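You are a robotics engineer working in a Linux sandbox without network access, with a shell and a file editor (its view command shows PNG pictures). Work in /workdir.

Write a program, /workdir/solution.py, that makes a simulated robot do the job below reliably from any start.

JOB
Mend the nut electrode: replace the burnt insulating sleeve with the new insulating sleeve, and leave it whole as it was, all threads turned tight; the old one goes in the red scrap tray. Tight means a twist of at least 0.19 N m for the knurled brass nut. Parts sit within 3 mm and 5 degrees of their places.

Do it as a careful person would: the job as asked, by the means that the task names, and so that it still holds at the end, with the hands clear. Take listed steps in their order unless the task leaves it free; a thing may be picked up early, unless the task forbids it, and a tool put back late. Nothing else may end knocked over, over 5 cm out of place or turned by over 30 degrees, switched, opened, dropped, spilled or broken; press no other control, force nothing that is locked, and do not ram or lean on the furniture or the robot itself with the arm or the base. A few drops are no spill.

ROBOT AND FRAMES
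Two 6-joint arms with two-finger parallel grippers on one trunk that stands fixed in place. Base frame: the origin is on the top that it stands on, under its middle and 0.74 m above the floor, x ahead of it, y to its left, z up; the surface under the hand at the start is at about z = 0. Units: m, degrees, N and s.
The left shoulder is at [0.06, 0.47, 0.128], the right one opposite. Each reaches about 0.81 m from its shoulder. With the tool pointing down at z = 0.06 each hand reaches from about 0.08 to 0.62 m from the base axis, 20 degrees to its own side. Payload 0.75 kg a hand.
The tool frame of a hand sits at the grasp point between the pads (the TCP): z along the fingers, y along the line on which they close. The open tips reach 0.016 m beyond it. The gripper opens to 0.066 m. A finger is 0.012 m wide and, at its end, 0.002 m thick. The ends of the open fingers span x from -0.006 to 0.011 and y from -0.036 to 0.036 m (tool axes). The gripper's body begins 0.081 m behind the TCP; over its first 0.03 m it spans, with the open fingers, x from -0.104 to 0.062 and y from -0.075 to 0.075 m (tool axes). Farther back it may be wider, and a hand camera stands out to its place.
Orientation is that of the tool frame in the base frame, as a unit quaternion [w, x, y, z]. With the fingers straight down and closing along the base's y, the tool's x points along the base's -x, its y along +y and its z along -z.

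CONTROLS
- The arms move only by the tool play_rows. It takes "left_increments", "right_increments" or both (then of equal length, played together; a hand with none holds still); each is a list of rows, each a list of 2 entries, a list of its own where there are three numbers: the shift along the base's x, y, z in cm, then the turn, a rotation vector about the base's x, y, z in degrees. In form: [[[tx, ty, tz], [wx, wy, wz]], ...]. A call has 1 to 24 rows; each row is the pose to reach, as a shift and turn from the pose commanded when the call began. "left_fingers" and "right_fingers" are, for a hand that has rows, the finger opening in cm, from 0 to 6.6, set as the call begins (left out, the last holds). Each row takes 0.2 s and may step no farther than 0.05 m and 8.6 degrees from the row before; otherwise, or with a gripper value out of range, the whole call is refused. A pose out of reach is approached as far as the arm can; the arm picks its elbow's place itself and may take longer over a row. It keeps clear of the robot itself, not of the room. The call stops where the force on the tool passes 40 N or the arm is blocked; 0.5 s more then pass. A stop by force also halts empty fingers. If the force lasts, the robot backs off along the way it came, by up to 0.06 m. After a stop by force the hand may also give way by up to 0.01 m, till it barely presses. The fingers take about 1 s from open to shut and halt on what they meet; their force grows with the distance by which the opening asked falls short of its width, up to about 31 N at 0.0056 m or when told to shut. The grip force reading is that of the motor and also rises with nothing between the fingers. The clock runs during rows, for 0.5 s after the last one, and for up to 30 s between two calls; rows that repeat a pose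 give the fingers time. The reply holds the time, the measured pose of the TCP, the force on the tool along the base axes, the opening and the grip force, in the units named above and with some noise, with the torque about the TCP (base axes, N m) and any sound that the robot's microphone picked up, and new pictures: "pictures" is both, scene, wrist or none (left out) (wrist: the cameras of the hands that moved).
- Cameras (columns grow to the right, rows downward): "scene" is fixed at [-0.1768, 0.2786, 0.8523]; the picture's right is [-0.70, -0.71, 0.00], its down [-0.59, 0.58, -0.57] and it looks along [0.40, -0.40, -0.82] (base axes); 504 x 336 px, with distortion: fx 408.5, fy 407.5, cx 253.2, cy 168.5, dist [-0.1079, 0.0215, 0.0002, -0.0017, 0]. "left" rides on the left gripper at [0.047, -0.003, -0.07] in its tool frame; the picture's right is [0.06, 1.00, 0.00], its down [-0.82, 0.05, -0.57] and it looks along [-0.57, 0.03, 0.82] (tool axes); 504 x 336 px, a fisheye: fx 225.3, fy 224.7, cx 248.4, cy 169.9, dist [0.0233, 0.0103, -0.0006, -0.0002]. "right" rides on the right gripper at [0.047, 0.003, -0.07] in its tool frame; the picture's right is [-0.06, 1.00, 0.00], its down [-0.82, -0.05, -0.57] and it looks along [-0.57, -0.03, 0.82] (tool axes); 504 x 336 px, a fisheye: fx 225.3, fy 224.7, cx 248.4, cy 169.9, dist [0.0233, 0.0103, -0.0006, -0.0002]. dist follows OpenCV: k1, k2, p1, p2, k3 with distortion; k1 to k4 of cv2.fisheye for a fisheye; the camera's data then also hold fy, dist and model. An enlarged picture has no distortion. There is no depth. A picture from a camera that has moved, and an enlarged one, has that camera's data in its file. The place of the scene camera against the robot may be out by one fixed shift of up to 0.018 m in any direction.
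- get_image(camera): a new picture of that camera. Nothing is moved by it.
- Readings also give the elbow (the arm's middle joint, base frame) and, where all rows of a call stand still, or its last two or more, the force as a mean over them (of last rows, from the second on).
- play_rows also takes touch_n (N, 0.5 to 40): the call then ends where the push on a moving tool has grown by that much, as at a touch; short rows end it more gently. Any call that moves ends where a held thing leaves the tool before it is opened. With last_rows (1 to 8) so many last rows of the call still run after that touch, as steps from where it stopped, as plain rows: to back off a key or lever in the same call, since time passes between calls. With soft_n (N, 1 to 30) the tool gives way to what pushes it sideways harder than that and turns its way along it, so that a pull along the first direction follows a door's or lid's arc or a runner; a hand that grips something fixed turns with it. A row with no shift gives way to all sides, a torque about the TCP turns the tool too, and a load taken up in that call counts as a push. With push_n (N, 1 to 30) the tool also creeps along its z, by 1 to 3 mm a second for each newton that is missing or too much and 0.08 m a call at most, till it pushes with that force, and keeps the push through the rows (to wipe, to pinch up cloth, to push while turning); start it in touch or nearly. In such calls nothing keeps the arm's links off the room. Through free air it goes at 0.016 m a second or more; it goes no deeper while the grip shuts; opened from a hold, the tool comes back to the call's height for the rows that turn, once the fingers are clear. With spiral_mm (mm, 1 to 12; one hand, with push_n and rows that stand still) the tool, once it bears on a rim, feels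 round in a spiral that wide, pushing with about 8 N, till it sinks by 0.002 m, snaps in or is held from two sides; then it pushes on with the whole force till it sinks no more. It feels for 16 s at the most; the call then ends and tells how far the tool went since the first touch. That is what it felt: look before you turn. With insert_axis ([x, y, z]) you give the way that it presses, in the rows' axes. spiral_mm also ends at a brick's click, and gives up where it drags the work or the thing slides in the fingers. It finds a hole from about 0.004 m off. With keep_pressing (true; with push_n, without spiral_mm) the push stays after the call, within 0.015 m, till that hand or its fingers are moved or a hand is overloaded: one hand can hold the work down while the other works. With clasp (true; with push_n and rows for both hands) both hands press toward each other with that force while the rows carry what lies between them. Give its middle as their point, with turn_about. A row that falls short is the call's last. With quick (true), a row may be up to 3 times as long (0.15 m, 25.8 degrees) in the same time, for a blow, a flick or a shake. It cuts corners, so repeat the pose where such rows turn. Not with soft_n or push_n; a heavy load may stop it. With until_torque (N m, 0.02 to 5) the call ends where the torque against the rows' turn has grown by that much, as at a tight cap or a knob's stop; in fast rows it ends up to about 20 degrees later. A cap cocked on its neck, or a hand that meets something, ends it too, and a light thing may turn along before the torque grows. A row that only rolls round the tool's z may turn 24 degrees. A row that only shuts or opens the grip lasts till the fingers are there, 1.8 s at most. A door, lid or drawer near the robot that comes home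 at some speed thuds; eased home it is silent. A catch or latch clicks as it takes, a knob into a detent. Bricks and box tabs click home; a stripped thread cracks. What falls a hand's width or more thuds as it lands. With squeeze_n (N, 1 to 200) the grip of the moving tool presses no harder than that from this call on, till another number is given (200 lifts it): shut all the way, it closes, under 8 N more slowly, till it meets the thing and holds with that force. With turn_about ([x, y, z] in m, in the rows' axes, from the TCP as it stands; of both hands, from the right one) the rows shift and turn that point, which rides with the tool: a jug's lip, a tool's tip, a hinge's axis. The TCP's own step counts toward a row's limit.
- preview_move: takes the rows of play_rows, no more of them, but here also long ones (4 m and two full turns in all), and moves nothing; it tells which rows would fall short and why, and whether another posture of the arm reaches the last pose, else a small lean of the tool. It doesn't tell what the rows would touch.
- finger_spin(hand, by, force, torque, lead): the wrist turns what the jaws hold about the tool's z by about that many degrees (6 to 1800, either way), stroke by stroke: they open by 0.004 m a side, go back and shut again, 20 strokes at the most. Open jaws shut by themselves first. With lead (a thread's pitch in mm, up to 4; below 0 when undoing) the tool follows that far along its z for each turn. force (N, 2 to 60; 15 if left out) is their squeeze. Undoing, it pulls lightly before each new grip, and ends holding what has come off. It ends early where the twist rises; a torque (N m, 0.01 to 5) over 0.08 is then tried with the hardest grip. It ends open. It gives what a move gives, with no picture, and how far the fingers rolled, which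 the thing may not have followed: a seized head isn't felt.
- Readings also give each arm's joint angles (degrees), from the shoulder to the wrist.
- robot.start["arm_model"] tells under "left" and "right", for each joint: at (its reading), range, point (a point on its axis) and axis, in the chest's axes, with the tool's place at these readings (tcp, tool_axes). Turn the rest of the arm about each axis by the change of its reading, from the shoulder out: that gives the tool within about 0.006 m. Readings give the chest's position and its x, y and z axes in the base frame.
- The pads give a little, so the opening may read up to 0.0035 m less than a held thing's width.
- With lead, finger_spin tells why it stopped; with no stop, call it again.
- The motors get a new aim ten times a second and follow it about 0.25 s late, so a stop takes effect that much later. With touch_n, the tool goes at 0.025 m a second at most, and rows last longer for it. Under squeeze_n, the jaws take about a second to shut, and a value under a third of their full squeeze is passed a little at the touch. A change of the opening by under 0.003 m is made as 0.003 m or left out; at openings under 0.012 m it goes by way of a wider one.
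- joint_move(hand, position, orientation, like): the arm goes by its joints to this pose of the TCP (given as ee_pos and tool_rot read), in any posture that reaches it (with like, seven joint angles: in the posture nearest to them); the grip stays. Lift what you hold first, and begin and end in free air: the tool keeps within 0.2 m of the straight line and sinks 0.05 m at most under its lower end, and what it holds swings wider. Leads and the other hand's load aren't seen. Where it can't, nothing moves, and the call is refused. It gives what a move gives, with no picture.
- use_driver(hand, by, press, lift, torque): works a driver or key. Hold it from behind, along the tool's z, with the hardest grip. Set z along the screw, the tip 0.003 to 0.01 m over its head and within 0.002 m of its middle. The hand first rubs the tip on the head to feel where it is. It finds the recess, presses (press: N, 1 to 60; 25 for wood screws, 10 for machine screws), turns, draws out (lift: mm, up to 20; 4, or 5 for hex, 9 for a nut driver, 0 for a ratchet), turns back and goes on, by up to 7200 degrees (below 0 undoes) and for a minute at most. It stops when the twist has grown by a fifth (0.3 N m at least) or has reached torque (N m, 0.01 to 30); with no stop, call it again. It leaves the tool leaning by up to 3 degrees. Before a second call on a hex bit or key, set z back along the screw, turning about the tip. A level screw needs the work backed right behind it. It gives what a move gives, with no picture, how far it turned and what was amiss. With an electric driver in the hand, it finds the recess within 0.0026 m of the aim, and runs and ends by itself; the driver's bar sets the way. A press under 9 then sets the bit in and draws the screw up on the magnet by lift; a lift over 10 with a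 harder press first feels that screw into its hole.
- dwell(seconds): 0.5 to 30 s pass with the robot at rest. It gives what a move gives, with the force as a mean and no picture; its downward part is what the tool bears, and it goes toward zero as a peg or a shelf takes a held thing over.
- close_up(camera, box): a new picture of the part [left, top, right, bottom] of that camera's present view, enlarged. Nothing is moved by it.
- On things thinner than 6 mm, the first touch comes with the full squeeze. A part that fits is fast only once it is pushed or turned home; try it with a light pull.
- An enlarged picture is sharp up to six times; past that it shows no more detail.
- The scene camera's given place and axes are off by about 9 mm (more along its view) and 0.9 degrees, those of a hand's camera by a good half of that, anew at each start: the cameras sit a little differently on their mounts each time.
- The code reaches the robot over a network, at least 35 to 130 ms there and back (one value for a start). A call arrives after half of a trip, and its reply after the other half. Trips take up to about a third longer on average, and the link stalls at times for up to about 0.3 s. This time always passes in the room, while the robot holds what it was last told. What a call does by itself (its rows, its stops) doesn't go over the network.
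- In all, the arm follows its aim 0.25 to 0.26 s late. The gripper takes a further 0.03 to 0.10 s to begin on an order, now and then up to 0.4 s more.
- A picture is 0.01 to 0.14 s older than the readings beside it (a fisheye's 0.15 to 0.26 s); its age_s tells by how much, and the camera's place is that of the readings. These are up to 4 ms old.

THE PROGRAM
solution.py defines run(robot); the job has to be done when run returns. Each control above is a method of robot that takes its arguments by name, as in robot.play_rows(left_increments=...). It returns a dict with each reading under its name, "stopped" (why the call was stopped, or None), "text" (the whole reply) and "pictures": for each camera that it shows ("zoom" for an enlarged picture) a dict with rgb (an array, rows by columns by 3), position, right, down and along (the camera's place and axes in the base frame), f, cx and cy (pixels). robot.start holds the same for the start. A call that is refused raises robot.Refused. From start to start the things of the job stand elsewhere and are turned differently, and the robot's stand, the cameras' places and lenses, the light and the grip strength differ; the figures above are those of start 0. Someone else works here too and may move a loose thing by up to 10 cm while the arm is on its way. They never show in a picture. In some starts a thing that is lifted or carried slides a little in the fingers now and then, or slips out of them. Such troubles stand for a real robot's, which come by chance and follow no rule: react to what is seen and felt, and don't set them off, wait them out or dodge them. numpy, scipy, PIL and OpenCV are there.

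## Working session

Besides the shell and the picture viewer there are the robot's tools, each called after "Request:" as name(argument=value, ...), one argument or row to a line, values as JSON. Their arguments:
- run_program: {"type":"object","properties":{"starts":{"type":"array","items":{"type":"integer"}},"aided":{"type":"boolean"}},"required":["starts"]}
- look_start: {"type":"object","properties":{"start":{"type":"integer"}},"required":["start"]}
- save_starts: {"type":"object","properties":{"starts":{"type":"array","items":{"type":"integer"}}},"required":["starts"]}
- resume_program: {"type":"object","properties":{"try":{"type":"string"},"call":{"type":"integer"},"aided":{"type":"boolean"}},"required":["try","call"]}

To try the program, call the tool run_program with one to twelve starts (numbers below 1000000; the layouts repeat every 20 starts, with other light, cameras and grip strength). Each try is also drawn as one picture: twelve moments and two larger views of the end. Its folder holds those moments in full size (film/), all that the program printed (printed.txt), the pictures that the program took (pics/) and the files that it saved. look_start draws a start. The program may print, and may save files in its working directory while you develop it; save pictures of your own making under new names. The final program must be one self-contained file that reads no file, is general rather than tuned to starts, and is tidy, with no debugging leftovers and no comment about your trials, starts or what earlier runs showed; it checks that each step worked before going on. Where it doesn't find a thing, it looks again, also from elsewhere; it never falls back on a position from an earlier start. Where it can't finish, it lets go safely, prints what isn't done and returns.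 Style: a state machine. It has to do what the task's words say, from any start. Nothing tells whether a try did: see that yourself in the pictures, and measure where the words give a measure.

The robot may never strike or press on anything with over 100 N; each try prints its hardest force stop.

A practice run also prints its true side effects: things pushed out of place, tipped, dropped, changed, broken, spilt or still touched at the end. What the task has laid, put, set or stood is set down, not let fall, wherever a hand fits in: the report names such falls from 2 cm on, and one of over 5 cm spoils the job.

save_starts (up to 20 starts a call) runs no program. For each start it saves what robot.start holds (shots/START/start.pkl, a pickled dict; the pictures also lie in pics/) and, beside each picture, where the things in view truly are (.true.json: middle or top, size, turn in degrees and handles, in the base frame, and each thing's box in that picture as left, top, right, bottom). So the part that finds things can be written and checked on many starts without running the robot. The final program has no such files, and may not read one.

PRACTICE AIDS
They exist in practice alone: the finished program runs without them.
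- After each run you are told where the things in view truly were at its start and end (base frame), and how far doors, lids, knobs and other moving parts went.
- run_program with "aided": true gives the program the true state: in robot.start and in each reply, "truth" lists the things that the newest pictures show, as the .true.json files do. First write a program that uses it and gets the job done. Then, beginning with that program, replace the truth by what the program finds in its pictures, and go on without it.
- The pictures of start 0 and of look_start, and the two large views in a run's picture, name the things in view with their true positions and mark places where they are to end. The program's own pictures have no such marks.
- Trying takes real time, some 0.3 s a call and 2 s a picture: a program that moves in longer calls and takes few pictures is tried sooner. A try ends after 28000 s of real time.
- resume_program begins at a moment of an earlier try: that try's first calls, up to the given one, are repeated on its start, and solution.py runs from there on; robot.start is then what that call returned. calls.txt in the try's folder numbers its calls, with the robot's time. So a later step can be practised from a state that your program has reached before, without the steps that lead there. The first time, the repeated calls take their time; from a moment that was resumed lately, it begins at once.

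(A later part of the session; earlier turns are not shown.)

```bash
cd /workdir; cat src/40_arm.py; cat dev/h1.py dev/logger.py
```

```text
# ---------------------------------------------------------------- arms

SIDES = ("left", "right")


class Trouble(Exception):
    """A step did not work."""


def pointing_down(place, yaw):
    """The tool pose with the fingers down and the hand camera looking along this heading."""
    return frame(place, turn(UP * yaw) @ np.diag([-1.0, 1.0, -1.0]))


def heading(tool):
    return np.arctan2(-tool[1, 0], -tool[0, 0])


class Calibration:
    """A Kalman filter for each arm's joint offsets and camera mount and the electrode's place."""

    def __init__(self):
        arm = np.r_[np.array([1, 0.7, 0.7, 3, 3, 3]) * DEG, [4 * MM] * 3, [0.4 * DEG] * 3]
        self.state = np.zeros(27)
        self.covariance = np.diag(np.r_[arm, arm, 0.03, 0.03, 20 * DEG] ** 2)

    @property
    def electrode(self):
        return frame(np.r_[self.state[24:26], 0], turn(UP * self.state[26]))

    def linearise(self, predict):
        """The pose that predict() gives, and its Jacobian by the state."""
        pose, state, columns = predict(), self.state, []
        for nudge in np.eye(len(state)) * 1e-6:
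            self.state = state + nudge
            columns.append(step_between(pose, predict()) / 1e-6)
        self.state = state
        return pose, np.array(columns).T

    def update(self, predict, fit):
        floor = np.linalg.inv(spread(0.1 * MM, 0.04 * DEG))
        noise = np.linalg.inv(fit.information / 9 + spread(0.1, 1)) + floor
        before = self.state
        for _ in range(3):
            pose, jacobian = self.linearise(predict)
            gain = self.covariance @ jacobian.T @ np.linalg.inv(
                jacobian @ self.covariance @ jacobian.T + noise)
            self.state = before + gain @ (step_between(pose, fit.pose) + jacobian @ (self.state - before))
        self.covariance = self.covariance - gain @ jacobian @ self.covariance


class Arm:
    """One arm, moved in true coordinates, with its joints' friction allowed for."""

    def __init__(self, robot, side, calibration):
        self.robot, self.side, self.calibration = robot, side, calibration
        self.slot = 12 * SIDES.index(side)
        self.chain = Chain(robot.start, side)
        self.lens = View(robot.start["pictures"][side])
        self.given_mount = inverse(read_pose(robot.start, side)) @ self.lens.pose
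        self.joints = self.chain.zero
        self.take(robot.start)
        self.aim = self.joints
        self.way = np.zeros(6)
        self.extra = np.zeros(6)

    def take(self, reply):
        self.reply = reply
        near = np.array(reply[self.side + "_joint angles"])[self.chain.moving] * DEG
        self.joints = self.chain.best_joints(read_pose(reply, self.side), near)
        self.opening = reply[self.side + "_gripper_width"]
        self.push = reply[self.side + "_wrist_force"][2]
        self.twist = reply[self.side + "_torque"][2]

    @property
    def offsets(self):
        return self.calibration.state[self.slot:self.slot + 6]

    @property
    def mount(self):
        error = self.calibration.state[self.slot + 6:self.slot + 12]
        return self.given_mount @ frame(error[:3], turn(error[3:]))

    @property
    def tool(self):
        return self.chain.pose(self.joints + self.offsets)

    @property
    def camera(self):
        return self.tool @ self.mount

    def joints_for(self, pose, near=None):
        """The joint readings that truly put the tool there, or None if it is out of reach."""
        joints = self.chain.solve(pose, (self.joints if near is None else near) + self.offsets)
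        if joints is None:
            return None
        joints = joints - self.offsets
        spare = np.array([3, 3, 10, 3, 2, 3]) * DEG
        low, high = self.chain.limits.T
        return joints if (joints > low + spare).all() and (joints < high - spare).all() else None

    def play(self, aims, fingers=None, **options):
        """Command these joint aims, one to a row. Returns why the robot stopped, or None."""
        for first in range(0, len(aims), 24):
            part = aims[first:first + 24]
            origin = self.chain.pose(self.aim)
            steps = [step_between(origin, self.chain.pose(aim)) for aim in part]
            options[self.side + "_increments"] = [[(s[:3] * 100).tolist(), (s[3:] / DEG).tolist()]
                                                  for s in steps]
            if fingers is not None:
                options[self.side + "_fingers"] = fingers * 100
            reply = self.robot.play_rows(**options)
            self.take(reply)
            self.aim = part[-1]
            if reply["stopped"] or "out of reach" in reply["text"]:
                self.aim = self.joints
                return reply["stopped"] or "out of reach"
        return None

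    def anchor(self):
        """Make the commanded pose a known one. In free air only."""
        pose = self.chain.pose(self.joints)
        x, y, z, w = Rotation.from_matrix(pose[:3, :3]).as_quat()
        self.aim = self.joints
        self.take(self.robot.joint_move(hand=self.side, position=pose[:3, 3].tolist(),
                                        orientation=[w, x, y, z]))

    def lag(self, joints, way):
        """How far each joint's aim has to lie beyond its place when it turns this way (+1 or -1)."""
        reach = np.linalg.norm((self.chain.pose(joints)[:3, 3] - self.chain.shoulder)[:2])
        sag = np.array([0, 0.33 - 3.0 * reach, -0.5, 0, 0, 0])
        friction = np.array([0.25, 0.18 + reach, 0.48, 0.08, 0.12, 0.3])
        return (sag + friction * way) * DEG

    def learn(self):
        """Note how far the joints rest from where the lag puts them. In free air only."""
        self.extra = np.clip(self.aim - self.joints - self.lag(self.joints, self.way), -1.5 * DEG, 1.5 * DEG)

    def follow(self, path, **options):
        """Go through these joint readings, one to a row."""
        held, aims = self.joints, []
        for joints in path:
            step = np.where(np.abs(joints - held) > 0.03 * DEG, joints - held, 0)
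            way = np.where(step != 0, np.sign(step), self.way)
            self.extra = self.extra * np.where(way != self.way, [0.4, 0.4, 1, 0.4, 1, 0.4], 1)
            self.way, held = way, held + step
            aims.append(held + self.lag(held, way) + self.extra)
        return self.play(aims + aims[-1:], **options)

    def move(self, goal, pace=0.025, **options):
        """Go straight to a tool pose through free air, at so many metres a row."""
        start = self.tool
        step = step_between(start, goal)
        count = int(1 + max(np.linalg.norm(step[:3]) / pace, np.linalg.norm(step[3:]) / (5.5 * DEG)))
        shares = np.arange(1, count + 1) / count
        path = [self.joints]
        for share in shares - 0.3 * np.sin(2 * np.pi * shares) / (2 * np.pi):
            path.append(self.joints_for(nudged(start, step * share), path[-1]))
            if path[-1] is None:
                raise Trouble(f"the {self.side} hand can't reach {goal[:3, 3].round(3)}")
        stopped = self.follow(path[1:], **options)
        if stopped:
            raise Trouble(f"the {self.side} hand was stopped: {stopped}")
        self.learn()

    def step(self, goal, point, rise):
        """Rise or sink a little, and steer a point of the tool onto the upright line through its goal."""
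        tool, jacobian = self.chain.forward(self.joints + self.offsets)
        here = carry(tool, point)
        jacobian[:3] += np.cross(jacobian[3:].T, here - tool[:3, 3]).T
        error = np.r_[0.8 * (carry(goal, point) - here)[:2], rise, 0.6 * step_between(tool, goal)[3:]]
        weights = 1 / np.r_[0.2 * MM, 0.2 * MM, 0.5 * MM, 0.5 * DEG, 0.5 * DEG, 1.5 * DEG]
        worth_reversing = np.array([0.12, 0.3, 0.1, 0.05, 0, 1]) * DEG
        used = np.ones(6, bool)
        for _ in range(3):
            change = np.linalg.lstsq(jacobian * used * weights[:, None], error * weights)[0]
            used &= (change * self.way > 0) | (np.abs(change) > worth_reversing)
        self.follow([self.joints + change * used])

    def glide(self, goal, point, stride=3 * MM, force=5.0):
        """Go up or down to a tool pose in short steered steps. False if something is in the way."""
        target = carry(goal, point)
        sense = np.sign(target[2] - carry(self.tool, point)[2])
        pushes, short = [], 0.0
        for _ in range(60):
            height = carry(self.tool, point)[2]
            left = (target[2] - height) * sense
            if left < 0.8 * MM:
                return True
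            wanted = min(left, stride) + short
            self.step(goal, point, wanted * sense)
            made = (carry(self.tool, point)[2] - height) * sense
            print('    glide', (carry(self.tool, point) - target) / MM, step_between(goal, self.tool)[3:] / DEG, round(wanted / MM, 1), round(made / MM, 1), self.push)
            usual = np.median(pushes[-3:]) if pushes else -2.0 * sense
            resisted = (usual - self.push) * sense
            if resisted > force and made < 0.8 * wanted or wanted - made > 7 * MM:
                return False
            if made > 0.6 * wanted and resisted < 0.6 * force:
                self.learn()
                pushes.append(self.push)
                short = 0.0
            else:
                short = max(wanted - made, 0.0)
        return False

    def roll(self, angle, **options):
        """Turn the last joint alone, so that the tool keeps its axis."""
        count = int(1 + abs(angle) / (20 * DEG))
        steps = np.arange(1, count + 1)[:, None] / count * np.r_[np.zeros(5), angle]
        self.way[5] = np.sign(angle)
        return self.play(list(self.aim + steps) + [self.aim + steps[-1]], **options)

    def grip(self, opening, **options):
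        return self.play([self.aim] * 2, opening, **options)

    def zoom(self, points, margin=6):
        """An enlarged picture from the hand camera that holds these points."""
        pixels = self.lens.project(carry(inverse(self.camera), points))
        low = np.clip(pixels.min(0) - margin, 0, self.lens.size - 40)
        high = np.clip(pixels.max(0) + margin, low + 40, self.lens.size)
        reply = self.robot.close_up(camera=self.side, box=[int(v) for v in np.r_[low, high]])
        return View(reply["pictures"]["zoom"])

    def fingers_seen(self):
        return finger_shapes(self.opening), inverse(self.mount)

def box_pts(c,hx,hy,z0,z1): return [np.r_[c[:2],0]+[a*hx,b*hy,z] for a in(-1,1) for b in (-1,1) for z in (z0,z1)]
def see_fingers(arm):
    v=arm.zoom(carry(arm.tool,[[x,y*(arm.opening/2+0.012),z] for x,z in((0.01,0.018),(-0.01,-0.005)) for y in(-1,1)]),14)
    sh,g=arm.fingers_seen()
    f=max((fit_model(v,sh,g,spread(5*MM,0.4*DEG),search=0.012,start=shifted(g,unit(g[:3,3])*d*MM)) for d in (-6,-3,0,3,6)),key=lambda f:f.support)
    arm.calibration.update(lambda:inverse(arm.mount),f)
    print('fingers',f.support,mmdeg(step_between(g,f.pose)))
def see_base(arm,top,search=0.004,hide=()):
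    cal=arm.calibration; E=cal.electrode
    v=arm.zoom(box_pts(E[:3,3],0.047,0.062,0,0.012)+box_pts(E[:3,3],0.02,0.02,0.07,0.11),6+search*1000)
    pred=lambda:inverse(arm.camera)@cal.electrode
    g=pred(); oth=[arm.fingers_seen()]
    f=fit_model(v,BASE,g,spread(0.01,2*DEG),oth+[(s,g@frame([0,0,z])) for s,z in top],search=search)
    f=fit_model(v,BASE,g,spread(0.01,2*DEG),oth+[(s,f.pose@frame([0,0,z])) for s,z in top],start=f.pose)
    print('base',round(f.support,2),mmdeg(step_between(g,f.pose)))
    if f.support>0.6:
        cal.covariance[arm.slot:arm.slot+6,arm.slot:arm.slot+6]+=np.eye(6)*(0.02*DEG)**2
        cal.update(pred,f)
def tr(robot,n):
    t=robot.truth.get(n); print('  T',n,t and (t['centre'],t['size'],t['yaw'],t.get('tilt'),t.get('foot_top_z')))
NUT0=[Lathe([(0,0),(22,0),(22,20),(0,20)])]
def st(L,t): print(t,'open',L.opening,L.reply[L.side+'_finger_force'],'tool',(L.tool[:3,3]-L.calibration.electrode[:3,3])*1000,'lag',(L.aim-L.joints)/DEG,'tq',L.reply[L.side+'_torque'][2],L.reply[L.side+'_wrist_force'],extra(L.reply))
def held_pic(L,r=0.026,z0=-0.03,z1=0.045): return L.zoom(carry(L.tool,box_pts([0,0],r,r,z0,z1)))

import pickle, time, traceback
np.set_printoptions(precision=2, suppress=True, linewidth=170)
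LOG=[]
class Logged:
    def __init__(s,robot):
        s._r=robot; s.start=robot.start; s.Refused=robot.Refused; s.note={}; s.arms={}; s.truth={}
        LOG.append(('start',{},robot.start,{})); s.see(robot.start)
    def see(s,r):
        for t in r.get('truth',[]): s.truth[t['name']]=t
    def __getattr__(s,name):
        f=getattr(s._r,name)
        def g(**k):
            pre={h:dict(camera=a.camera,tool=a.tool,mount=a.mount,joints=a.joints,aim=a.aim,opening=a.opening) for h,a in s.arms.items()}
            r=f(**k); s.see(r)
            LOG.append((name,k,r,dict(pre,note=dict(s.note),E=s.arms['left'].calibration.electrode if s.arms else None)))
            return r
        return g
def extra(r): return [l for l in r['text'].split('\n') if not any(l.startswith(a) for a in ('time','left_','right_','chest','left joints','right joints','stops so','hardest'))]
def mmdeg(v): return np.r_[v[:3]*1000,v[3:]/DEG]
def run(robot):
    robot=Logged(robot); t0=time.time()
    try: experiment(robot)
    except Exception: traceback.print_exc(file=__import__('sys').stdout)
    pickle.dump(LOG,open('log.pkl','wb')); print('real time',round(time.time()-t0))
```

```bash
cd /workdir; cat dev/e10.py; cat dev/common.py
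```

```text
PARTS={ # shapes, radius, height, tip height, seat, clear z, truth name
'ring':(RING,.026,.0133,.0035,.080,.107,'white spatter ring'),'nut':(NUT,.022,.02,.006,.060,.107,'knurled brass nut'),
'head':(HEAD,.0165,.034,.018,.070,.117,'copper head'),'pin':(PIN,.009,.056,.035,.068,.090,'black guide pin'),
'old':(SLEEVE,.009,.038,.026,.050,.072,'burnt insulating sleeve'),'new':(SLEEVE,.009,.038,.026,.050,.072,'new insulating sleeve'),
'holder':(HOLDER,.022,.021,0,0,0,'pin holder')}
def experiment(robot):
    cal=Calibration(); L,R=[Arm(robot,s,cal) for s in SIDES]; robot.arms={'left':L,'right':R}
    E0=np.array(robot.truth['copper head']['centre'][:2]); cal.state[24:26]=E0
    for a in (L,R): a.anchor()
    at={}; stack=['old','pin','head','nut','ring']; held={}
    def note(**k): robot.note=k
    def axis(z): return cal.electrode[:3,3]+UP*z
    E=lambda z,yaw:pointing_down(axis(z),yaw*DEG)
    def solids(A,skip=None):
        o=[A.fingers_seen()]; back=inverse(A.camera)
        o+=[(PARTS[n][0],back@frame(axis(PARTS[n][4]))) for n in stack if n!=skip]
        o+=[(PARTS[n][0],back@p) for n,p in at.items() if n!=skip]
        o+=[(PARTS[n][0],inverse(A.mount)@p) for n,p in held.items() if n!=skip]
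        return o
    def base(A,search=0.003):
        note(look='base',stack=list(stack),held=dict(held)); v=A.zoom(box_pts(axis(0),0.047,0.062,0,0.012)+box_pts(axis(0),0.02,0.02,0.07,0.11),6+search*1000)
        pred=lambda:inverse(A.camera)@cal.electrode
        g=pred(); f=fit_model(v,BASE,g,spread(0.01,2*DEG),solids(A),search=search)
        print('base',round(f.support,2),mmdeg(step_between(g,f.pose)))
        if f.support>0.6:
            cal.covariance[A.slot:A.slot+6,A.slot:A.slot+6]+=np.eye(6)*(0.02*DEG)**2; cal.update(pred,f)
    def see(A,n,guess,search=0.004,tilt=0.4):
        sh,r,h=PARTS[n][:3]; note(look=n,guess=guess,stack=list(stack),held=dict(held),at=dict(at)); v=A.zoom(carry(guess,box_pts([0,0],r+search,r+search,0,h)))
        back=inverse(A.camera); g=back@guess; oth=solids(A,n)+[(BASE,back@cal.electrode)]
        f=max((fit_model(v,sh,g,spread([search,search,0.0015],tilt*DEG,back[:3,:3]),oth,search=search,start=shifted(g,back[:3,2]*d*MM)) for d in (0,-2,2)),key=lambda f:f.support)
        p=A.camera@f.pose; print('see',n,round(f.support,2),mmdeg(step_between(guess,p))); tr(robot,PARTS[n][6]); return frame(p[:3,3],swing(UP,p[:3,2]))
    def see_held(A,n):
        p=see(A,n,A.tool@held[n],0.002,1.0); held[n]=inverse(A.tool)@p
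    def grasp_pose(n,p,yaw): return pointing_down(p[:3,3]+UP*(PARTS[n][3]+0.0164),yaw)@frame([-0.0035,0,0])
    TIP=[0.0035,0,0.016]
    def natural(A,p): d=p-A.chain.shoulder; return np.arctan2(d[1],d[0])
    def over(A,place,yaw,z=0.165,**k):
        if A.tool[2,3]<z-0.01: A.move(shifted(A.tool,UP*(z-A.tool[2,3])))
        A.move(pointing_down(np.r_[place[:2],z],yaw),**k)
    def take(A,n):
        p=at[n] if n in at else frame(axis(PARTS[n][4])); yaw=natural(A,p[:3,3]); r=PARTS[n][1]
        over(A,p[:3,3],yaw,fingers=min(0.066,2*r+0.022)); A.move(shifted(grasp_pose(n,p,yaw),UP*(0.012+PARTS[n][2]-PARTS[n][3])))
        if n in stack: base(A); p=frame(axis(PARTS[n][4]))
        q=see(A,n,p,0.008 if n in at else 0.002); p=frame(np.r_[q[:2,3],q[2,3] if n in at else p[2,3]])
        A.glide(grasp_pose(n,p,yaw),TIP,5*MM); A.grip(0.0); st(A,'shut '+n)
        held[n]=inverse(A.tool)@frame(np.r_[carry(A.tool,TIP)[:2],p[2,3]]); at.pop(n,None)
        if n in stack: stack.remove(n); see_held(A,n); draw_out(A,n)
        elif n=='pin': A.glide(shifted(A.tool,UP*0.02),TIP,4*MM)
    def tool_for(A,n,place,yaw):
        g=held[n]; tool=pointing_down((0,0,0),yaw); tool=frame(axes=swing((tool@g)[:3,2],UP)@tool[:3,:3])
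        return shifted(tool,place-(tool@g)[:3,3])
    def draw_out(A,n,z=None):
        ok=A.glide(tool_for(A,n,axis(z or PARTS[n][5]),heading(A.tool)),held[n][:3,3],4*MM); print('out',n,ok); return ok
    def put(A,n,place,above=0.012,holder=False):
        yaw=natural(A,place); over(A,place,yaw); A.move(tool_for(A,n,place+UP*(above+0.012),yaw)); see_held(A,n)
        if holder:
            at['holder']=see(A,'holder',at['holder'],0.008); place=at['holder'][:3,3]+UP*0.004
        ok=A.glide(tool_for(A,n,place-UP*0.006,yaw),held[n][:3,3],4*MM); print('put',n,ok,((A.tool@held[n])[:3,3]-place)/MM)
        release(A,n); at[n]=frame(np.r_[(A.tool@held.pop(n))[:2,3],place[2]]); A.move(shifted(A.tool,UP*0.035)); at[n]=see(A,n,at[n])
    def release(A,n):
        A.follow([A.joints]); A.grip(min(0.066,A.opening+0.016))
    def insert(A,n,yaw=None):
        yaw=natural(A,axis(0)) if yaw is None else yaw; over(A,axis(0),natural(A,axis(0)),0.17)
        A.move(tool_for(A,n,axis(max(PARTS[n][5],0.125 if 'pin' in stack else 0)+0.008),yaw)); base(A); see_held(A,n)
        ok=A.glide(tool_for(A,n,axis(PARTS[n][4]-0.005),yaw),held[n][:3,3],3.5*MM); print('insert',n,ok,((A.tool@held[n])[:3,3]-axis(PARTS[n][4]))/MM); see_held(A,n)
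        if n!='nut': release(A,n); held.pop(n); stack.append(n); A.move(shifted(A.tool,UP*0.035)); see(A,n,frame(axis(PARTS[n][4])),0.002,1.5)
    AWAY={R:pointing_down([0.25,-0.22,0.25],60*DEG),L:pointing_down([0.25,0.22,0.25],-60*DEG)}
    L.move(AWAY[L])
    for A,s in ((R,1),(L,-1)):
        A.move(E(0.19,0),fingers=0.04); see_fingers(A); base(A,0.015); A.move(E(0.17,100*s),fingers=0.066); base(A,0.008)
        if A is R: A.move(AWAY[A])
    def rough(n): return frame(np.r_[robot.truth[PARTS[n][6]]['centre'][:2]-E0+axis(0)[:2],0])
    at['holder']=rough('holder'); at['new']=rough('new')
    take(L,'ring'); put(L,'ring',axis(0)+[-0.11,-0.02,0])
    over(L,axis(0),-67*DEG); L.move(E(0.11,-67),fingers=0.058); L.roll(-160*DEG-L.joints[5]); base(L); y=heading(L.tool)/DEG; z=0.060
    for k in range(9):
        G=E(z+0.0224,y)
        if k==0: L.glide(G,[0,0,0.016],5*MM)
        else: L.step(G,[0,0,0.016],G[2,3]-L.tool[2,3])
        L.grip(0.0); held['nut']=inverse(L.tool)@frame(axis(z)); L.roll(20*DEG); L.roll(300*DEG); st(L,'rolled'); z+=0.00133
        if draw_out(L,'nut',(L.tool@held['nut'])[2,3]+0.006): break
        release(L,'nut'); L.roll(-320*DEG)
    stack.remove('nut'); see_held(L,'nut'); draw_out(L,'nut'); L.move(shifted(L.tool,UP*0.025)); L.roll(-L.joints[5]); put(L,'nut',axis(0)+[-0.14,0.08,0])
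    take(L,'head'); put(L,'head',axis(0)+[-0.05,0.2,0])
    take(L,'pin')
    if E0[0]==0.25:
        def level(p,pitch=90): return pointing_down(p,np.arctan2(p[1]+0.47,p[0]-0.06))@frame(axes=turn([0,-pitch*DEG,0]))
        def JM(pose):
            a=R.joints; seed=a.copy(); seed[3]=0; seed[5]=0; b=R.chain.solve(pose,seed)
            if abs(b[3])>90*DEG: b[3]-=np.sign(b[3])*np.pi; b[4]=-b[4]; b[5]-=np.sign(b[5])*np.pi
            n=int(np.abs(b-a).max()/(3.5*DEG))+2; R.follow([a+(b-a)*(i+1)/n for i in range(n)])
        over(L,axis(0)+[0,0.16,0],-60*DEG); L.move(pointing_down([0.25,0.19,0.30],-20*DEG)); c=carry(L.tool,[0.0035,0,0.024])
        JM(level([0.22,0.11,c[2]+0.045])); note(side='pin'); R.zoom(box_pts(c,0.02,0.02,c[2]-0.03,c[2]+0.03)); JM(level([0.19,-0.02,0.28])); JM(AWAY[R])
    put(L,'pin',at['holder'][:3,3]+UP*0.004,0.022,True); over(L,AWAY[L][:3,3],-60*DEG); L.move(AWAY[L])
    take(R,'old'); T=np.array(robot.truth['red scrap tray']['centre'][:2])-E0+axis(0)[:2]; T+=unit(T-R.chain.shoulder[:2])*0.025
    over(R,axis(0),67*DEG,0.125); R.move(pointing_down(np.r_[T,0.095],natural(R,np.r_[T,0]))); print(R.joints/DEG)
    R.glide(tool_for(R,'old',np.r_[T,-0.002],heading(R.tool)),TIP,6*MM); release(R,'old'); held.pop('old'); R.move(shifted(R.tool,UP*0.04)); tr(robot,PARTS['old'][6]); R.move(AWAY[R])
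    take(L,'new'); insert(L,'new'); take(L,'pin'); insert(L,'pin'); take(L,'head'); insert(L,'head')
    take(L,'nut'); insert(L,'nut'); print('calls',len(LOG)-1); y=heading(L.tool)
    def nt(t): st(L,t); print('    nut z',(L.tool@held['nut'])[2,3]/MM); tr(robot,PARTS['nut'][6])
    L.roll(-160*DEG-L.joints[5]); nt('first')
    for k in range(7):
        release(L,'nut'); L.roll(160*DEG-L.joints[5]); z=robot.truth[PARTS['nut'][6]]['foot_top_z'][0]; G=E(z+0.0224,heading(L.tool)/DEG); L.step(G,[0,0,0.016],G[2,3]-L.tool[2,3])
        L.grip(0.0,squeeze_n=12); held['nut']=inverse(L.tool)@frame(axis(z)); L.step(L.tool,[0,0,0.016],-0.002)
        n=4 if z>0.0615 else 32
        for i in range(n):
            L.roll(-320*DEG/n); nt('in')
            if L.twist>0.3: break
        if L.twist>0.3: break
    for i in range(3): L.roll(-2*DEG); nt('more')
    release(L,'nut'); held.pop('nut'); stack.append('nut'); L.move(shifted(L.tool,UP*0.07)); L.roll(-L.joints[5]); L.grip(0.066,squeeze_n=200)
    take(L,'ring'); insert(L,'ring'); over(L,AWAY[L][:3,3],-60*DEG)
import glob,pickle,sys
for _f in sorted(glob.glob('/workdir/src/*.py')): exec(compile(open(_f).read(),_f,'exec'))
np.set_printoptions(precision=3, suppress=True, linewidth=170)
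def draw(view,items,scale=2,others=()):
    im=cv2.resize(view.rgb[:,:,::-1],None,fx=scale,fy=scale,interpolation=cv2.INTER_CUBIC)
    for i,(shapes,pose) in enumerate(items):
        _,px,n,_=visible_edges(view,shapes,pose,[x for j,x in enumerate(items) if j!=i]+list(others),gap=4)
        for p in (px+0.5)*scale-0.5: cv2.circle(im,(int(p[0]*16),int(p[1]*16)),12,[(0,255,0),(255,0,255),(0,0,255),(255,255,0),(255,0,0)][i%5],-1,cv2.LINE_AA,4)
    return im
def grid(ims,cols,out='/tmp/a.png',size=None):
    if size: ims=[cv2.resize(i,None,fx=size/max(i.shape[:2]),fy=size/max(i.shape[:2]),interpolation=cv2.INTER_AREA) for i in ims]
    H=max(i.shape[0] for i in ims); W=max(i.shape[1] for i in ims)
    ims=[cv2.copyMakeBorder(i,0,H-i.shape[0],0,W-i.shape[1],0) for i in ims]
    while len(ims)%cols: ims.append(ims[0]*0)
    cv2.imwrite(out,np.vstack([np.hstack(ims[i:i+cols]) for i in range(0,len(ims),cols)]))
def calibrate(build,P,free,obs,iters=(5,4,3,2.5,2,2),sig=1.0):
    """obs: list of dict(view, pose, trust, others, [key]); joint fit of shape parameters and poses"""
    P=dict(P); P0=dict(P)
    for reach in iters:
        n=len(free); H=np.eye(n)/sig**2; g=np.array([(P0[k]-P[k])/sig**2 for k in free]); keep=[]; rs=[]
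        for o in obs:
            v=o['view']; b=(lambda Q:build(Q,o)); oth=o.get('others',[])
            pts,px,nr,seen=visible_edges(v,b(P),o['pose'],oth)
            off,st=edge_offsets(v,px,nr,reach)
            J=pixel_jacobian(v,pts,nr,o['pose'][:3,3])
            sp=max(5*np.linalg.norm(o['pose'][:3,3])/v.f[0],0.5*MM); eye=inverse(o['pose'])[:3,3]
            S=[]
            for k in free:
                for e in (1e-5,-1e-5):
                    Q=dict(P); Q[k]+=e
                    q=np.vstack([s.outline(eye,sp)[0] for s in b(Q)])
                    if len(q)==len(seen): break
                S.append(((v.project(carry(o['pose'],q[seen]))-px)*nr).sum(1)/e)
            S=np.array(S).T
            w=st**2/(st**2+0.04**2)/(1+(off/(0.35*reach))**2)**2/(0.5*reach)**2
            A=J.T*w@J+o['trust']; B=J.T*w@S; a=J.T*w@off+o['trust']@step_between(o['pose'],o.setdefault('guess',o['pose']))
            Ai=np.linalg.inv(A); H+=S.T*w@S-B.T@Ai@B; g+=S.T*w@off-B.T@Ai@a; keep.append((Ai,B,a))
            rs.append(np.mean((np.abs(off)<1.2)&(st>0.015))); o['support']=rs[-1]
        d=np.linalg.solve(H,g)
        for k,x in zip(free,d): P[k]+=x
        for o,(Ai,B,a) in zip(obs,keep): o['pose']=nudged(o['pose'],Ai@(a-B@d))
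        print('reach',reach,'support %.3f min %.3f'%(np.mean(rs),min(rs)))
    sd=np.sqrt(np.diag(np.linalg.inv(H)))
    print({k:(round(float(P[k]),2),round(float(s),2)) for k,s in zip(free,sd)})
    return P
def plot(series,title='',size=(400,300),line=False):
    im=np.full((size[1],size[0],3),255,np.uint8); A=np.vstack([np.c_[x,y] for x,y in series]); lo,hi=A.min(0),A.max(0); d=(hi-lo)*0.05+1e-9; lo=lo-d; hi=hi+d
    P=lambda x,y:(int(40+(x-lo[0])/(hi[0]-lo[0])*(size[0]-45)),int(size[1]-18-(y-lo[1])/(hi[1]-lo[1])*(size[1]-35)))
    for k in (0,1):
        s=10**np.floor(np.log10((hi[k]-lo[k])/2)); s*=[1,2,5][int((hi[k]-lo[k])/s>7)+int((hi[k]-lo[k])/s>14)]
        for t in np.arange(np.ceil(lo[k]/s)*s,hi[k],s):
            a,b=(P(t,lo[1]),P(t,hi[1])) if k==0 else (P(lo[0],t),P(hi[0],t)); cv2.line(im,a,b,(215,215,215)); cv2.putText(im,'%g'%round(t,6),(a[0]-10,a[1]+13) if k==0 else (2,a[1]+4),0,0.38,(0,0,0))
    for i,(x,y) in enumerate(series):
        col=[(200,0,0),(0,0,220),(0,150,0),(0,150,200),(200,0,200),(100,100,100)][i%6]; pts=[P(a,b) for a,b in zip(x,y)]
        for p in pts: cv2.circle(im,p,2,col,-1)
        if line: cv2.polylines(im,[np.array(pts)],False,col)
    cv2.putText(im,title,(45,13),0,0.45,(0,0,0)); return im
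```

```bash
cd /workdir; grep -v glide runs/014_start0/printed.txt | cut -c1-230 | head -150
```

```text
fingers 1.0 [ 0.35  0.25  1.04 -0.57  0.4   0.2 ]
base 0.48 [-1.69 -5.86  2.95 -1.33  1.23 -0.47]
base 0.45 [-0.45 -0.15 -0.25  0.1  -0.49 -0.32]
fingers 1.0 [ 1.56 -0.94 -2.53 -0.22 -0.27  0.57]
base 0.94 [ 3.63  9.96  8.39 -2.87  2.13  0.08]
base 0.95 [1.37 0.03 0.35 0.18 0.49 0.36]
base 0.94 [-0.6   0.28  0.38 -0.22  0.27  0.22]
see ring 0.93 [-0.25  0.53  0.65  0.02 -0.02 -0.  ]
  T white spatter ring ([0.25, 0.02, 0.087], [0.052, 0.052, 0.013], -90.0, 0, [0.08, 0.093])
shut ring open 0.0505 30.8 tool [ 0.46 -1.94 99.17] lag [-0.28 -0.38 -0.22  0.01 -0.16  0.24] tq -0.03 [-0.6, 1.4, 3.6] []
see ring 0.9 [ 0.3  -0.79  0.5   0.16  0.2  -0.  ]
  T white spatter ring ([0.25, 0.02, 0.087], [0.052, 0.052, 0.013], -90.0, 0, [0.08, 0.093])
out ring True
see ring 0.89 [ 0.04 -0.1   0.07 -0.45 -0.15  0.  ]
  T white spatter ring ([0.142, -0.003, 0.028], [0.052, 0.052, 0.013], -103.0, 0, [0.022, 0.035])
put ring False [ 0.6  -1.51  0.68]
see ring 0.95 [ 0.33  0.95  0.63 -0.27 -0.12  0.  ]
  T white spatter ring ([0.142, -0.003, 0.007], [0.052, 0.052, 0.013], -103.0, 0, [0.0, 0.013])
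base 0.96 [ 0.64  0.25 -0.07 -0.06 -0.03  0.03]
rolled open 0.0421 29.8 tool [ 0.09 -0.25 83.5 ] lag [ 0.37 -0.49 -0.06 -0.03  0.11  0.44] tq -0.08 [2.8, -4.8, 6.3] []
out nut False
rolled open 0.043 30.3 tool [ 0.2   2.05 83.07] lag [-0.06 -1.51 -0.62  0.07  0.25  0.22] tq -0.11 [1.9, -3.0, 0.5] []
out nut False
rolled open 0.0429 30.3 tool [ 0.19  1.18 84.76] lag [-0.11 -0.57 -0.72 -0.06 -0.27  0.36] tq -0.09 [-0.4, -0.4, 5.4] []
out nut False
rolled open 0.0421 31.2 tool [-0.05 -0.56 89.1 ] lag [ 0.18 -1.6  -0.76  0.01 -0.11  0.12] tq -0.11 [1.8, -1.1, 0.5] []
out nut False
rolled open 0.0432 30.8 tool [ 0.04  2.18 84.87] lag [ 0.27 -0.5  -0.35  0.22 -0.04  0.31] tq -0.08 [2.0, -0.9, 6.0] []
out nut True
see nut 0.53 [ 0.7   0.13  0.5  -0.49  0.25  0.  ]
  T knurled brass nut ([0.249, 0.022, 0.082], [0.044, 0.044, 0.02], 65.0, 1, [0.072, 0.093])
out nut True
see nut 0.53 [-0.13  0.51  2.18 -0.56  1.01 -0.  ]
  T knurled brass nut ([0.108, 0.099, 0.032], [0.044, 0.044, 0.02], -110.0, 1, [0.021, 0.042])
put nut False [0.18 0.17 2.18]
see nut 0.48 [ 0.51 -0.61 -0.9  -0.33 -0.02 -0.  ]
  T knurled brass nut ([0.109, 0.096, 0.01], [0.044, 0.044, 0.02], -110.0, 0, [0.0, 0.02])
base 0.93 [ 0.07  0.1   0.33 -0.5  -0.11 -0.03]
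see head 0.84 [-0.33 -0.2   0.12 -0.14  0.13  0.  ]
  T copper head ([0.249, 0.02, 0.087], [0.033, 0.033, 0.034], -88.0, 0, [0.07, 0.104])
shut head open 0.026 30.8 tool [  1.53  -3.74 104.33] lag [ 0.2  -0.6  -0.16  0.01  0.05 -0.01] tq 0.05 [1.9, -2.6, 4.5] []
see head 0.87 [-0.44  0.8   0.16 -0.14  0.19  0.  ]
  T copper head ([0.25, 0.02, 0.087], [0.033, 0.033, 0.034], -87.0, 0, [0.07, 0.104])
out head True
see head 0.85 [ 0.03 -0.01 -0.04 -0.05 -0.11 -0.  ]
  T copper head ([0.194, 0.219, 0.041], [0.033, 0.033, 0.034], -80.0, 1, [0.024, 0.058])
put head False [ 1.5  -1.19 -0.63]
see head 0.81 [-0.38  0.26 -0.95  0.15  0.16 -0.  ]
  T copper head ([0.197, 0.217, 0.017], [0.033, 0.033, 0.034], -79.0, 0, [0.0, 0.034])
base 0.94 [ 0.24 -0.34 -0.05 -0.12 -0.09 -0.04]
see pin 0.92 [-0.08  0.76 -0.32  0.35  0.34 -0.  ]
  T black guide pin ([0.25, 0.02, 0.096], [0.018, 0.018, 0.056], -89.0, 0, [0.068, 0.124])
shut pin open 0.0073 30.9 tool [  1.57  -1.78 117.  ] lag [ 0.2  -0.51 -0.46  0.16  0.16 -0.06] tq 0.01 [1.9, -2.2, 2.7] []
see pin 0.84 [ 0.18 -0.68  0.67 -0.44 -0.1   0.  ]
  T black guide pin ([0.25, 0.021, 0.096], [0.018, 0.018, 0.056], -90.0, 0, [0.068, 0.124])
out pin True
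see pin 0.78 [ 0.14 -0.03 -0.27  0.08 -0.16 -0.  ]
  T black guide pin ([0.272, 0.158, 0.067], [0.018, 0.018, 0.056], -79.0, 0, [0.039, 0.095])
see holder 0.74 [-2.61  0.99  1.24 -0.18 -0.29  0.  ]
  T pin holder ([0.27, 0.16, 0.011], [0.044, 0.044, 0.021], -90.0, 0, [0.0, 0.021])
put pin False [-0.15 -0.23 -1.32]
see pin 0.87 [ 0.52 -0.93 -1.9   0.15  0.28  0.  ]
  T black guide pin ([0.27, 0.159, 0.032], [0.018, 0.018, 0.056], -79.0, 0, [0.004, 0.06])
base 0.32 [-2.68  3.44 -0.05  0.25 -0.07  0.78]
see old 0.58 [ 0.04 -0.56  0.91 -0.04 -0.28 -0.  ]
  T burnt insulating sleeve ([0.249, 0.02, 0.069], [0.018, 0.018, 0.038], -91.0, 2, [0.05, 0.089])
shut old open 0.0147 31.1 tool [ 6.49  0.68 90.8 ] lag [ 0.42 -0.45 -0.68  0.27  0.23 -0.19] tq -0.04 [-0.4, -2.1, 3.2] []
see old 0.73 [-0.36 -0.13  0.08  0.41  0.4   0.  ]
  T burnt insulating sleeve ([0.25, 0.02, 0.069], [0.018, 0.018, 0.038], -89.0, 1, [0.05, 0.088])
out old True
[ 64.31 -16.45 133.86  -0.16  62.47  -0.46]
  T burnt insulating sleeve ([0.168, -0.246, 0.023], [0.018, 0.018, 0.038], -90.0, 0, [0.004, 0.042])
see new 0.93 [-3.1   3.22  0.8  -0.41 -0.04 -0.  ]
  T new insulating sleeve ([0.189, 0.099, 0.019], [0.018, 0.018, 0.038], -161.0, 0, [0.0, 0.038])
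shut new open 0.0168 31.6 tool [-58.56  78.11  41.08] lag [ 0.23 -0.31 -0.37  0.05  0.17 -0.05] tq 0.06 [0.6, -1.2, 4.4] []
base 0.93 [-0.43  0.85 -0.31 -0.33 -0.15 -0.05]
see new 0.8 [ 0.12 -0.15 -0.52  0.34 -0.1   0.  ]
  T new insulating sleeve ([0.251, 0.019, 0.097], [0.018, 0.018, 0.038], -157.0, 0, [0.078, 0.117])
insert new False [ 0.21 -0.16 18.82]
see new 0.77 [-0.09  0.19  0.04  0.25  0.1   0.  ]
  T new insulating sleeve ([0.25, 0.019, 0.088], [0.018, 0.018, 0.038], -157.0, 0, [0.069, 0.107])
see new 0.88 [ 0.28  0.31  0.95  0.37  0.24 -0.  ]
  T new insulating sleeve ([0.25, 0.02, 0.069], [0.018, 0.018, 0.038], -155.0, 0, [0.05, 0.088])
see pin 0.87 [-0.35  1.85 -0.92  0.19  0.09 -0.  ]
  T black guide pin ([0.27, 0.159, 0.032], [0.018, 0.018, 0.056], -79.0, 0, [0.004, 0.06])
shut pin open 0.0073 31.4 tool [ 23.43 136.47  53.33] lag [ 0.35 -0.15 -0.09 -0.2  -0.22  0.07] tq 0.06 [1.7, -0.2, 3.7] []
base 0.93 [ 0.23 -0.15  0.27 -0.13 -0.07 -0.09]
see pin 0.85 [ 0.14 -0.13  1.31  0.14 -0.19 -0.  ]
  T black guide pin ([0.249, 0.018, 0.126], [0.018, 0.018, 0.056], -90.0, 0, [0.098, 0.154])
insert pin False [ 0.49 -0.59  0.56]
see pin 0.74 [ 0.1  -0.18  0.05 -0.22 -0.06  0.  ]
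  T black guide pin ([0.251, 0.019, 0.096], [0.018, 0.018, 0.056], -90.0, 0, [0.068, 0.124])
see pin 0.91 [ 0.45 -0.56 -0.76  0.52  0.42 -0.  ]
  T black guide pin ([0.251, 0.019, 0.096], [0.018, 0.018, 0.056], -90.0, 0, [0.068, 0.124])
see head 0.8 [-0.45  2.11 -0.22  0.05  0.1   0.  ]
  T copper head ([0.197, 0.217, 0.017], [0.033, 0.033, 0.034], -79.0, 0, [0.0, 0.034])
shut head open 0.0256 30.8 tool [-48.06 195.79  32.43] lag [-0.43 -0.3   0.25 -0.11 -0.32  0.26] tq -0.07 [0.2, -1.1, 9.0] []
base 0.94 [ 0.21 -0.25 -0.17 -0.06 -0.07 -0.05]
see head 0.91 [-0.34  0.55  0.43  0.21  0.29  0.  ]
  T copper head ([0.249, 0.02, 0.15], [0.033, 0.033, 0.034], -84.0, 0, [0.133, 0.167])
insert head False [-0.45 -0.32  0.01]
see head 0.84 [-0.08  0.15  0.09  0.4   0.26 -0.  ]
  T copper head ([0.25, 0.02, 0.087], [0.033, 0.033, 0.034], -85.0, 0, [0.07, 0.104])
see head 0.83 [-0.1  -0.9  -0.08 -0.07  0.07 -0.  ]
  T copper head ([0.25, 0.02, 0.087], [0.033, 0.033, 0.034], -85.0, 0, [0.07, 0.104])
see nut 0.54 [-0.33  4.6  -0.08 -0.43 -0.2   0.  ]
  T knurled brass nut ([0.109, 0.096, 0.01], [0.044, 0.044, 0.02], -110.0, 0, [0.0, 0.02])
shut nut open 0.0432 30.6 tool [-137.96   77.12   20.39] lag [-0.41 -0.29 -0.41  0.03  0.32 -0.18] tq -0.06 [-0.9, -2.1, 6.9] []
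base 0.95 [-0.52  0.19  0.2  -0.12 -0.04 -0.02]
see nut 0.54 [-0.14 -0.11  0.64 -0.32  0.92 -0.01]
  T knurled brass nut ([0.25, 0.019, 0.145], [0.044, 0.044, 0.02], -95.0, 0, [0.135, 0.155])
insert nut False [ 0.25 -1.8  27.69]
see nut 0.62 [-0.37  0.9   0.42  2.5   0.02  0.02]
  T knurled brass nut ([0.25, 0.018, 0.098], [0.044, 0.044, 0.02], -96.0, 6, [0.086, 0.111])
calls 379
first open 0.0432 30.9 tool [ -0.66  -2.7  103.98] lag [-0.17 -0.6  -0.67 -0.25 -0.58 -0.37] tq 0.11 [-2.9, 6.9, -0.2] []
    nut z 83.64207651784406
  T knurled brass nut ([0.251, 0.015, 0.094], [0.044, 0.044, 0.02], 103.0, 9, [0.079, 0.109])
in open 0.0424 9.9 tool [-4.81 -1.16 90.2 ] lag [-0.41 -0.5  -0.74 -0.3  -1.27 -0.54] tq 0.19 [-5.5, 6.3, 6.5] []
    nut z 65.04402907233933
  T knurled brass nut ([0.25, 0.02, 0.076], [0.044, 0.044, 0.02], 29.0, 0, [0.066, 0.086])
in open 0.0424 9.9 tool [ 0.12 -0.12 88.73] lag [ 0.01 -0.54 -0.95  0.13 -0.74 -0.26] tq 0.06 [-2.2, 8.2, 3.2] []
    nut z 63.5338960017183
  T knurled brass nut ([0.25, 0.02, 0.076], [0.044, 0.044, 0.02], -53.0, 0, [0.066, 0.086])
in open 0.0424 9.9 tool [ 0.12 -0.32 88.25] lag [ 0.03 -0.57 -0.99  0.05 -0.6  -0.38] tq 0.1 [-2.4, 4.4, 4.1] []
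    nut z 63.10641046728969
  T knurled brass nut ([0.25, 0.02, 0.075], [0.044, 0.044, 0.02], -132.0, 0, [0.065, 0.085])
in open 0.0424 9.9 tool [ 0.32 -0.04 87.95] lag [ 0.07 -0.65 -0.92  0.03 -0.74 -0.41] tq 0.1 [-4.0, 11.2, 1.8] []
    nut z 62.88780109850146
  T knurled brass nut ([0.25, 0.02, 0.075], [0.044, 0.044, 0.02], 148.0, 0, [0.065, 0.085])
in open 0.0433 11.2 tool [-2.67 -0.59 91.21] lag [-0.3  -1.76 -0.71 -0.17 -1.13 -0.6 ] tq 0.14 [-2.7, 5.2, 0.0] []
    nut z 64.93797970899608
  T knurled brass nut ([0.25, 0.02, 0.075], [0.044, 0.044, 0.02], 69.0, 0, [0.065, 0.085])
in open 0.0424 11.5 tool [ 0.45 -0.7  91.04] lag [-0.08 -1.56 -1.07  0.14 -0.32 -0.64] tq 0.09 [1.0, -1.5, 0.2] []
    nut z 64.78913816001952
  T knurled brass nut ([0.25, 0.02, 0.074], [0.044, 0.044, 0.02], -22.0, 0, [0.064, 0.084])
in open 0.0424 12.2 tool [-0.55 -0.31 90.7 ] lag [-0.07 -1.6  -1.08 -0.11 -0.5  -0.34] tq 0.1 [-1.8, 4.0, 0.4] []
    nut z 64.45799047731788
  T knurled brass nut ([0.25, 0.02, 0.074], [0.044, 0.044, 0.02], -102.0, 0, [0.064, 0.084])
in open 0.0424 12.7 tool [-0.36  0.78 90.56] lag [-0.05 -1.61 -1.08 -0.   -0.75 -0.69] tq 0.08 [-2.7, 8.9, -3.1] []
    nut z 64.34623989848991
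  T knurled brass nut ([0.25, 0.02, 0.074], [0.044, 0.044, 0.02], 178.0, 0, [0.064, 0.084])
in open 0.0432 11.8 tool [-3.03 -0.66 91.64] lag [-0.32 -1.73 -0.76 -0.19 -1.07 -0.62] tq 0.15 [-1.7, 0.3, 1.3] []
    nut z 63.965402329632866
  T knurled brass nut ([0.25, 0.02, 0.073], [0.044, 0.044, 0.02], 99.0, 0, [0.063, 0.083])
in open 0.0424 12.1 tool [ 0.49 -0.4  91.21] lag [ 0.   -1.7  -0.88  0.01 -0.6  -0.2 ] tq 0.11 [0.2, -0.6, 0.6] []
    nut z 63.59807255427946
  T knurled brass nut ([0.25, 0.02, 0.073], [0.044, 0.044, 0.02], 8.0, 0, [0.063, 0.083])
in open 0.0424 11.9 tool [-0.51 -0.01 91.25] lag [-0.01 -1.67 -0.93 -0.19 -0.73 -0.48] tq 0.11 [-1.9, 2.8, -0.9] []
    nut z 63.650587507030785
```

```bash
cd /workdir; grep -v glide runs/014_start0/printed.txt | cut -c1-200 | tail -n +150 | grep -v 'nut z' | awk '/^in|^more/{printf "%s %s %s tq=%s ", $1,$3,$4, $0~/tq/?substr($0,index($0,"tq")+3,30):""; next}{print}' | cut -c1-200 | tail -90
```

```text
  T knurled brass nut ([0.25, 0.02, 0.073], [0.044, 0.044, 0.02], -72.0, 0, [0.063, 0.083])
in 0.0424 12.4 tq=0.12 [-1.2, 5.5, 0.5] []   T knurled brass nut ([0.25, 0.02, 0.072], [0.044, 0.044, 0.02], -152.0, 0, [0.062, 0.082])
in 0.0437 11.9 tq=0.14 [-2.1, 4.5, 6.7] []   T knurled brass nut ([0.25, 0.02, 0.072], [0.044, 0.044, 0.02], 129.0, 0, [0.062, 0.082])
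in 0.0437 12.0 tq=0.07 [-2.3, 7.3, 2.7] []   T knurled brass nut ([0.25, 0.02, 0.072], [0.044, 0.044, 0.02], 49.0, 0, [0.061, 0.082])
in 0.0437 12.3 tq=0.09 [-1.3, 6.6, 0.3] []   T knurled brass nut ([0.25, 0.02, 0.071], [0.044, 0.044, 0.02], -31.0, 0, [0.061, 0.081])
in 0.0437 12.0 tq=0.1 [-1.7, 5.6, 0.6] []   T knurled brass nut ([0.25, 0.02, 0.071], [0.044, 0.044, 0.02], -111.0, 0, [0.061, 0.081])
in 0.0428 9.9 tq=0.13 [-1.8, 3.7, 1.0] []   T knurled brass nut ([0.25, 0.02, 0.071], [0.044, 0.044, 0.02], -118.0, 0, [0.061, 0.081])
in 0.0426 11.9 tq=0.06 [-1.1, 4.1, 2.8] []   T knurled brass nut ([0.25, 0.02, 0.071], [0.044, 0.044, 0.02], -127.0, 0, [0.061, 0.081])
in 0.0424 11.1 tq=0.1 [-2.0, 1.8, 4.1] []   T knurled brass nut ([0.25, 0.02, 0.071], [0.044, 0.044, 0.02], -136.0, 0, [0.061, 0.081])
in 0.0424 11.0 tq=0.15 [-1.5, 0.4, 5.0] []   T knurled brass nut ([0.25, 0.02, 0.071], [0.044, 0.044, 0.02], -144.0, 0, [0.061, 0.081])
in 0.0424 11.5 tq=0.16 [-0.5, 0.0, 7.5] []   T knurled brass nut ([0.25, 0.02, 0.071], [0.044, 0.044, 0.02], -153.0, 0, [0.061, 0.081])
in 0.0424 11.4 tq=0.13 [-2.1, 2.7, 5.1] []   T knurled brass nut ([0.25, 0.02, 0.071], [0.044, 0.044, 0.02], -163.0, 0, [0.061, 0.081])
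in 0.0424 11.1 tq=0.18 [-1.1, 1.6, 6.8] []   T knurled brass nut ([0.25, 0.02, 0.071], [0.044, 0.044, 0.02], -173.0, 0, [0.061, 0.081])
in 0.0424 10.9 tq=0.14 [-3.7, 8.2, 3.0] []   T knurled brass nut ([0.25, 0.02, 0.071], [0.044, 0.044, 0.02], 178.0, 0, [0.061, 0.081])
in 0.0424 11.0 tq=0.16 [-3.5, 8.5, 6.5] []   T knurled brass nut ([0.25, 0.02, 0.07], [0.044, 0.044, 0.02], 168.0, 0, [0.06, 0.081])
in 0.0424 11.5 tq=0.17 [-4.2, 7.4, 5.7] []   T knurled brass nut ([0.25, 0.02, 0.07], [0.044, 0.044, 0.02], 158.0, 0, [0.06, 0.08])
in 0.0424 11.6 tq=0.13 [-3.6, 8.2, 4.2] []   T knurled brass nut ([0.25, 0.02, 0.07], [0.044, 0.044, 0.02], 148.0, 0, [0.06, 0.08])
in 0.0424 11.2 tq=0.18 [-4.3, 10.1, 4.8] []   T knurled brass nut ([0.25, 0.02, 0.07], [0.044, 0.044, 0.02], 138.0, 0, [0.06, 0.08])
in 0.0424 11.2 tq=0.16 [-3.0, 6.8, 4.8] []   T knurled brass nut ([0.25, 0.02, 0.07], [0.044, 0.044, 0.02], 128.0, 0, [0.06, 0.08])
in 0.0428 12.2 tq=0.23 [-2.5, 8.1, 2.9] []   T knurled brass nut ([0.25, 0.02, 0.07], [0.044, 0.044, 0.02], 122.0, 0, [0.06, 0.08])
in 0.0432 13.5 tq=0.29 [-0.8, 4.7, 4.5] []   T knurled brass nut ([0.25, 0.02, 0.07], [0.044, 0.044, 0.02], 115.0, 0, [0.06, 0.08])
in 0.0433 12.3 tq=0.43 [-2.0, 4.7, 4.6] []   T knurled brass nut ([0.25, 0.02, 0.07], [0.044, 0.044, 0.02], 106.0, 0, [0.06, 0.08])
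more 0.0433 12.4 tq=0.42 [-1.9, 6.0, 2.3] []   T knurled brass nut ([0.25, 0.02, 0.07], [0.044, 0.044, 0.02], 104.0, 0, [0.06, 0.08])
more 0.0433 11.5 tq=0.48 [-1.1, 5.4, 4.3] []   T knurled brass nut ([0.25, 0.02, 0.07], [0.044, 0.044, 0.02], 102.0, 0, [0.06, 0.08])
more 0.0437 12.8 tq=0.46 [-0.6, 4.2, 5.6] []   T knurled brass nut ([0.25, 0.02, 0.07], [0.044, 0.044, 0.02], 102.0, 0, [0.06, 0.08])
see ring 0.96 [-1.48  4.48  0.18  0.28  0.11  0.  ]
  T white spatter ring ([0.142, -0.003, 0.007], [0.052, 0.052, 0.013], -103.0, 0, [0.0, 0.013])
shut ring open 0.0504 31.2 tool [-107.45  -23.11   18.14] lag [ 0.29 -0.38 -0.55 -0.08  0.32 -0.13] tq 0.04 [-0.1, 0.3, 2.5] []
base 0.95 [ 0.   -0.19  0.02  0.23 -0.04 -0.  ]
see ring 0.92 [ 0.23 -0.88  0.13  0.14  0.08 -0.  ]
  T white spatter ring ([0.25, 0.021, 0.138], [0.052, 0.052, 0.013], -89.0, 0, [0.131, 0.144])
insert False [ tq= see ring 0.89 [-0.06  0.11  0.02  0.67  0.47  0.  ]
  T white spatter ring ([0.251, 0.02, 0.087], [0.052, 0.052, 0.013], -89.0, 0, [0.08, 0.093])
see ring 0.97 [ 1.37 -0.15  0.64  0.25  0.13 -0.  ]
  T white spatter ring ([0.251, 0.02, 0.087], [0.052, 0.052, 0.013], -89.0, 0, [0.08, 0.093])
real time 631
```

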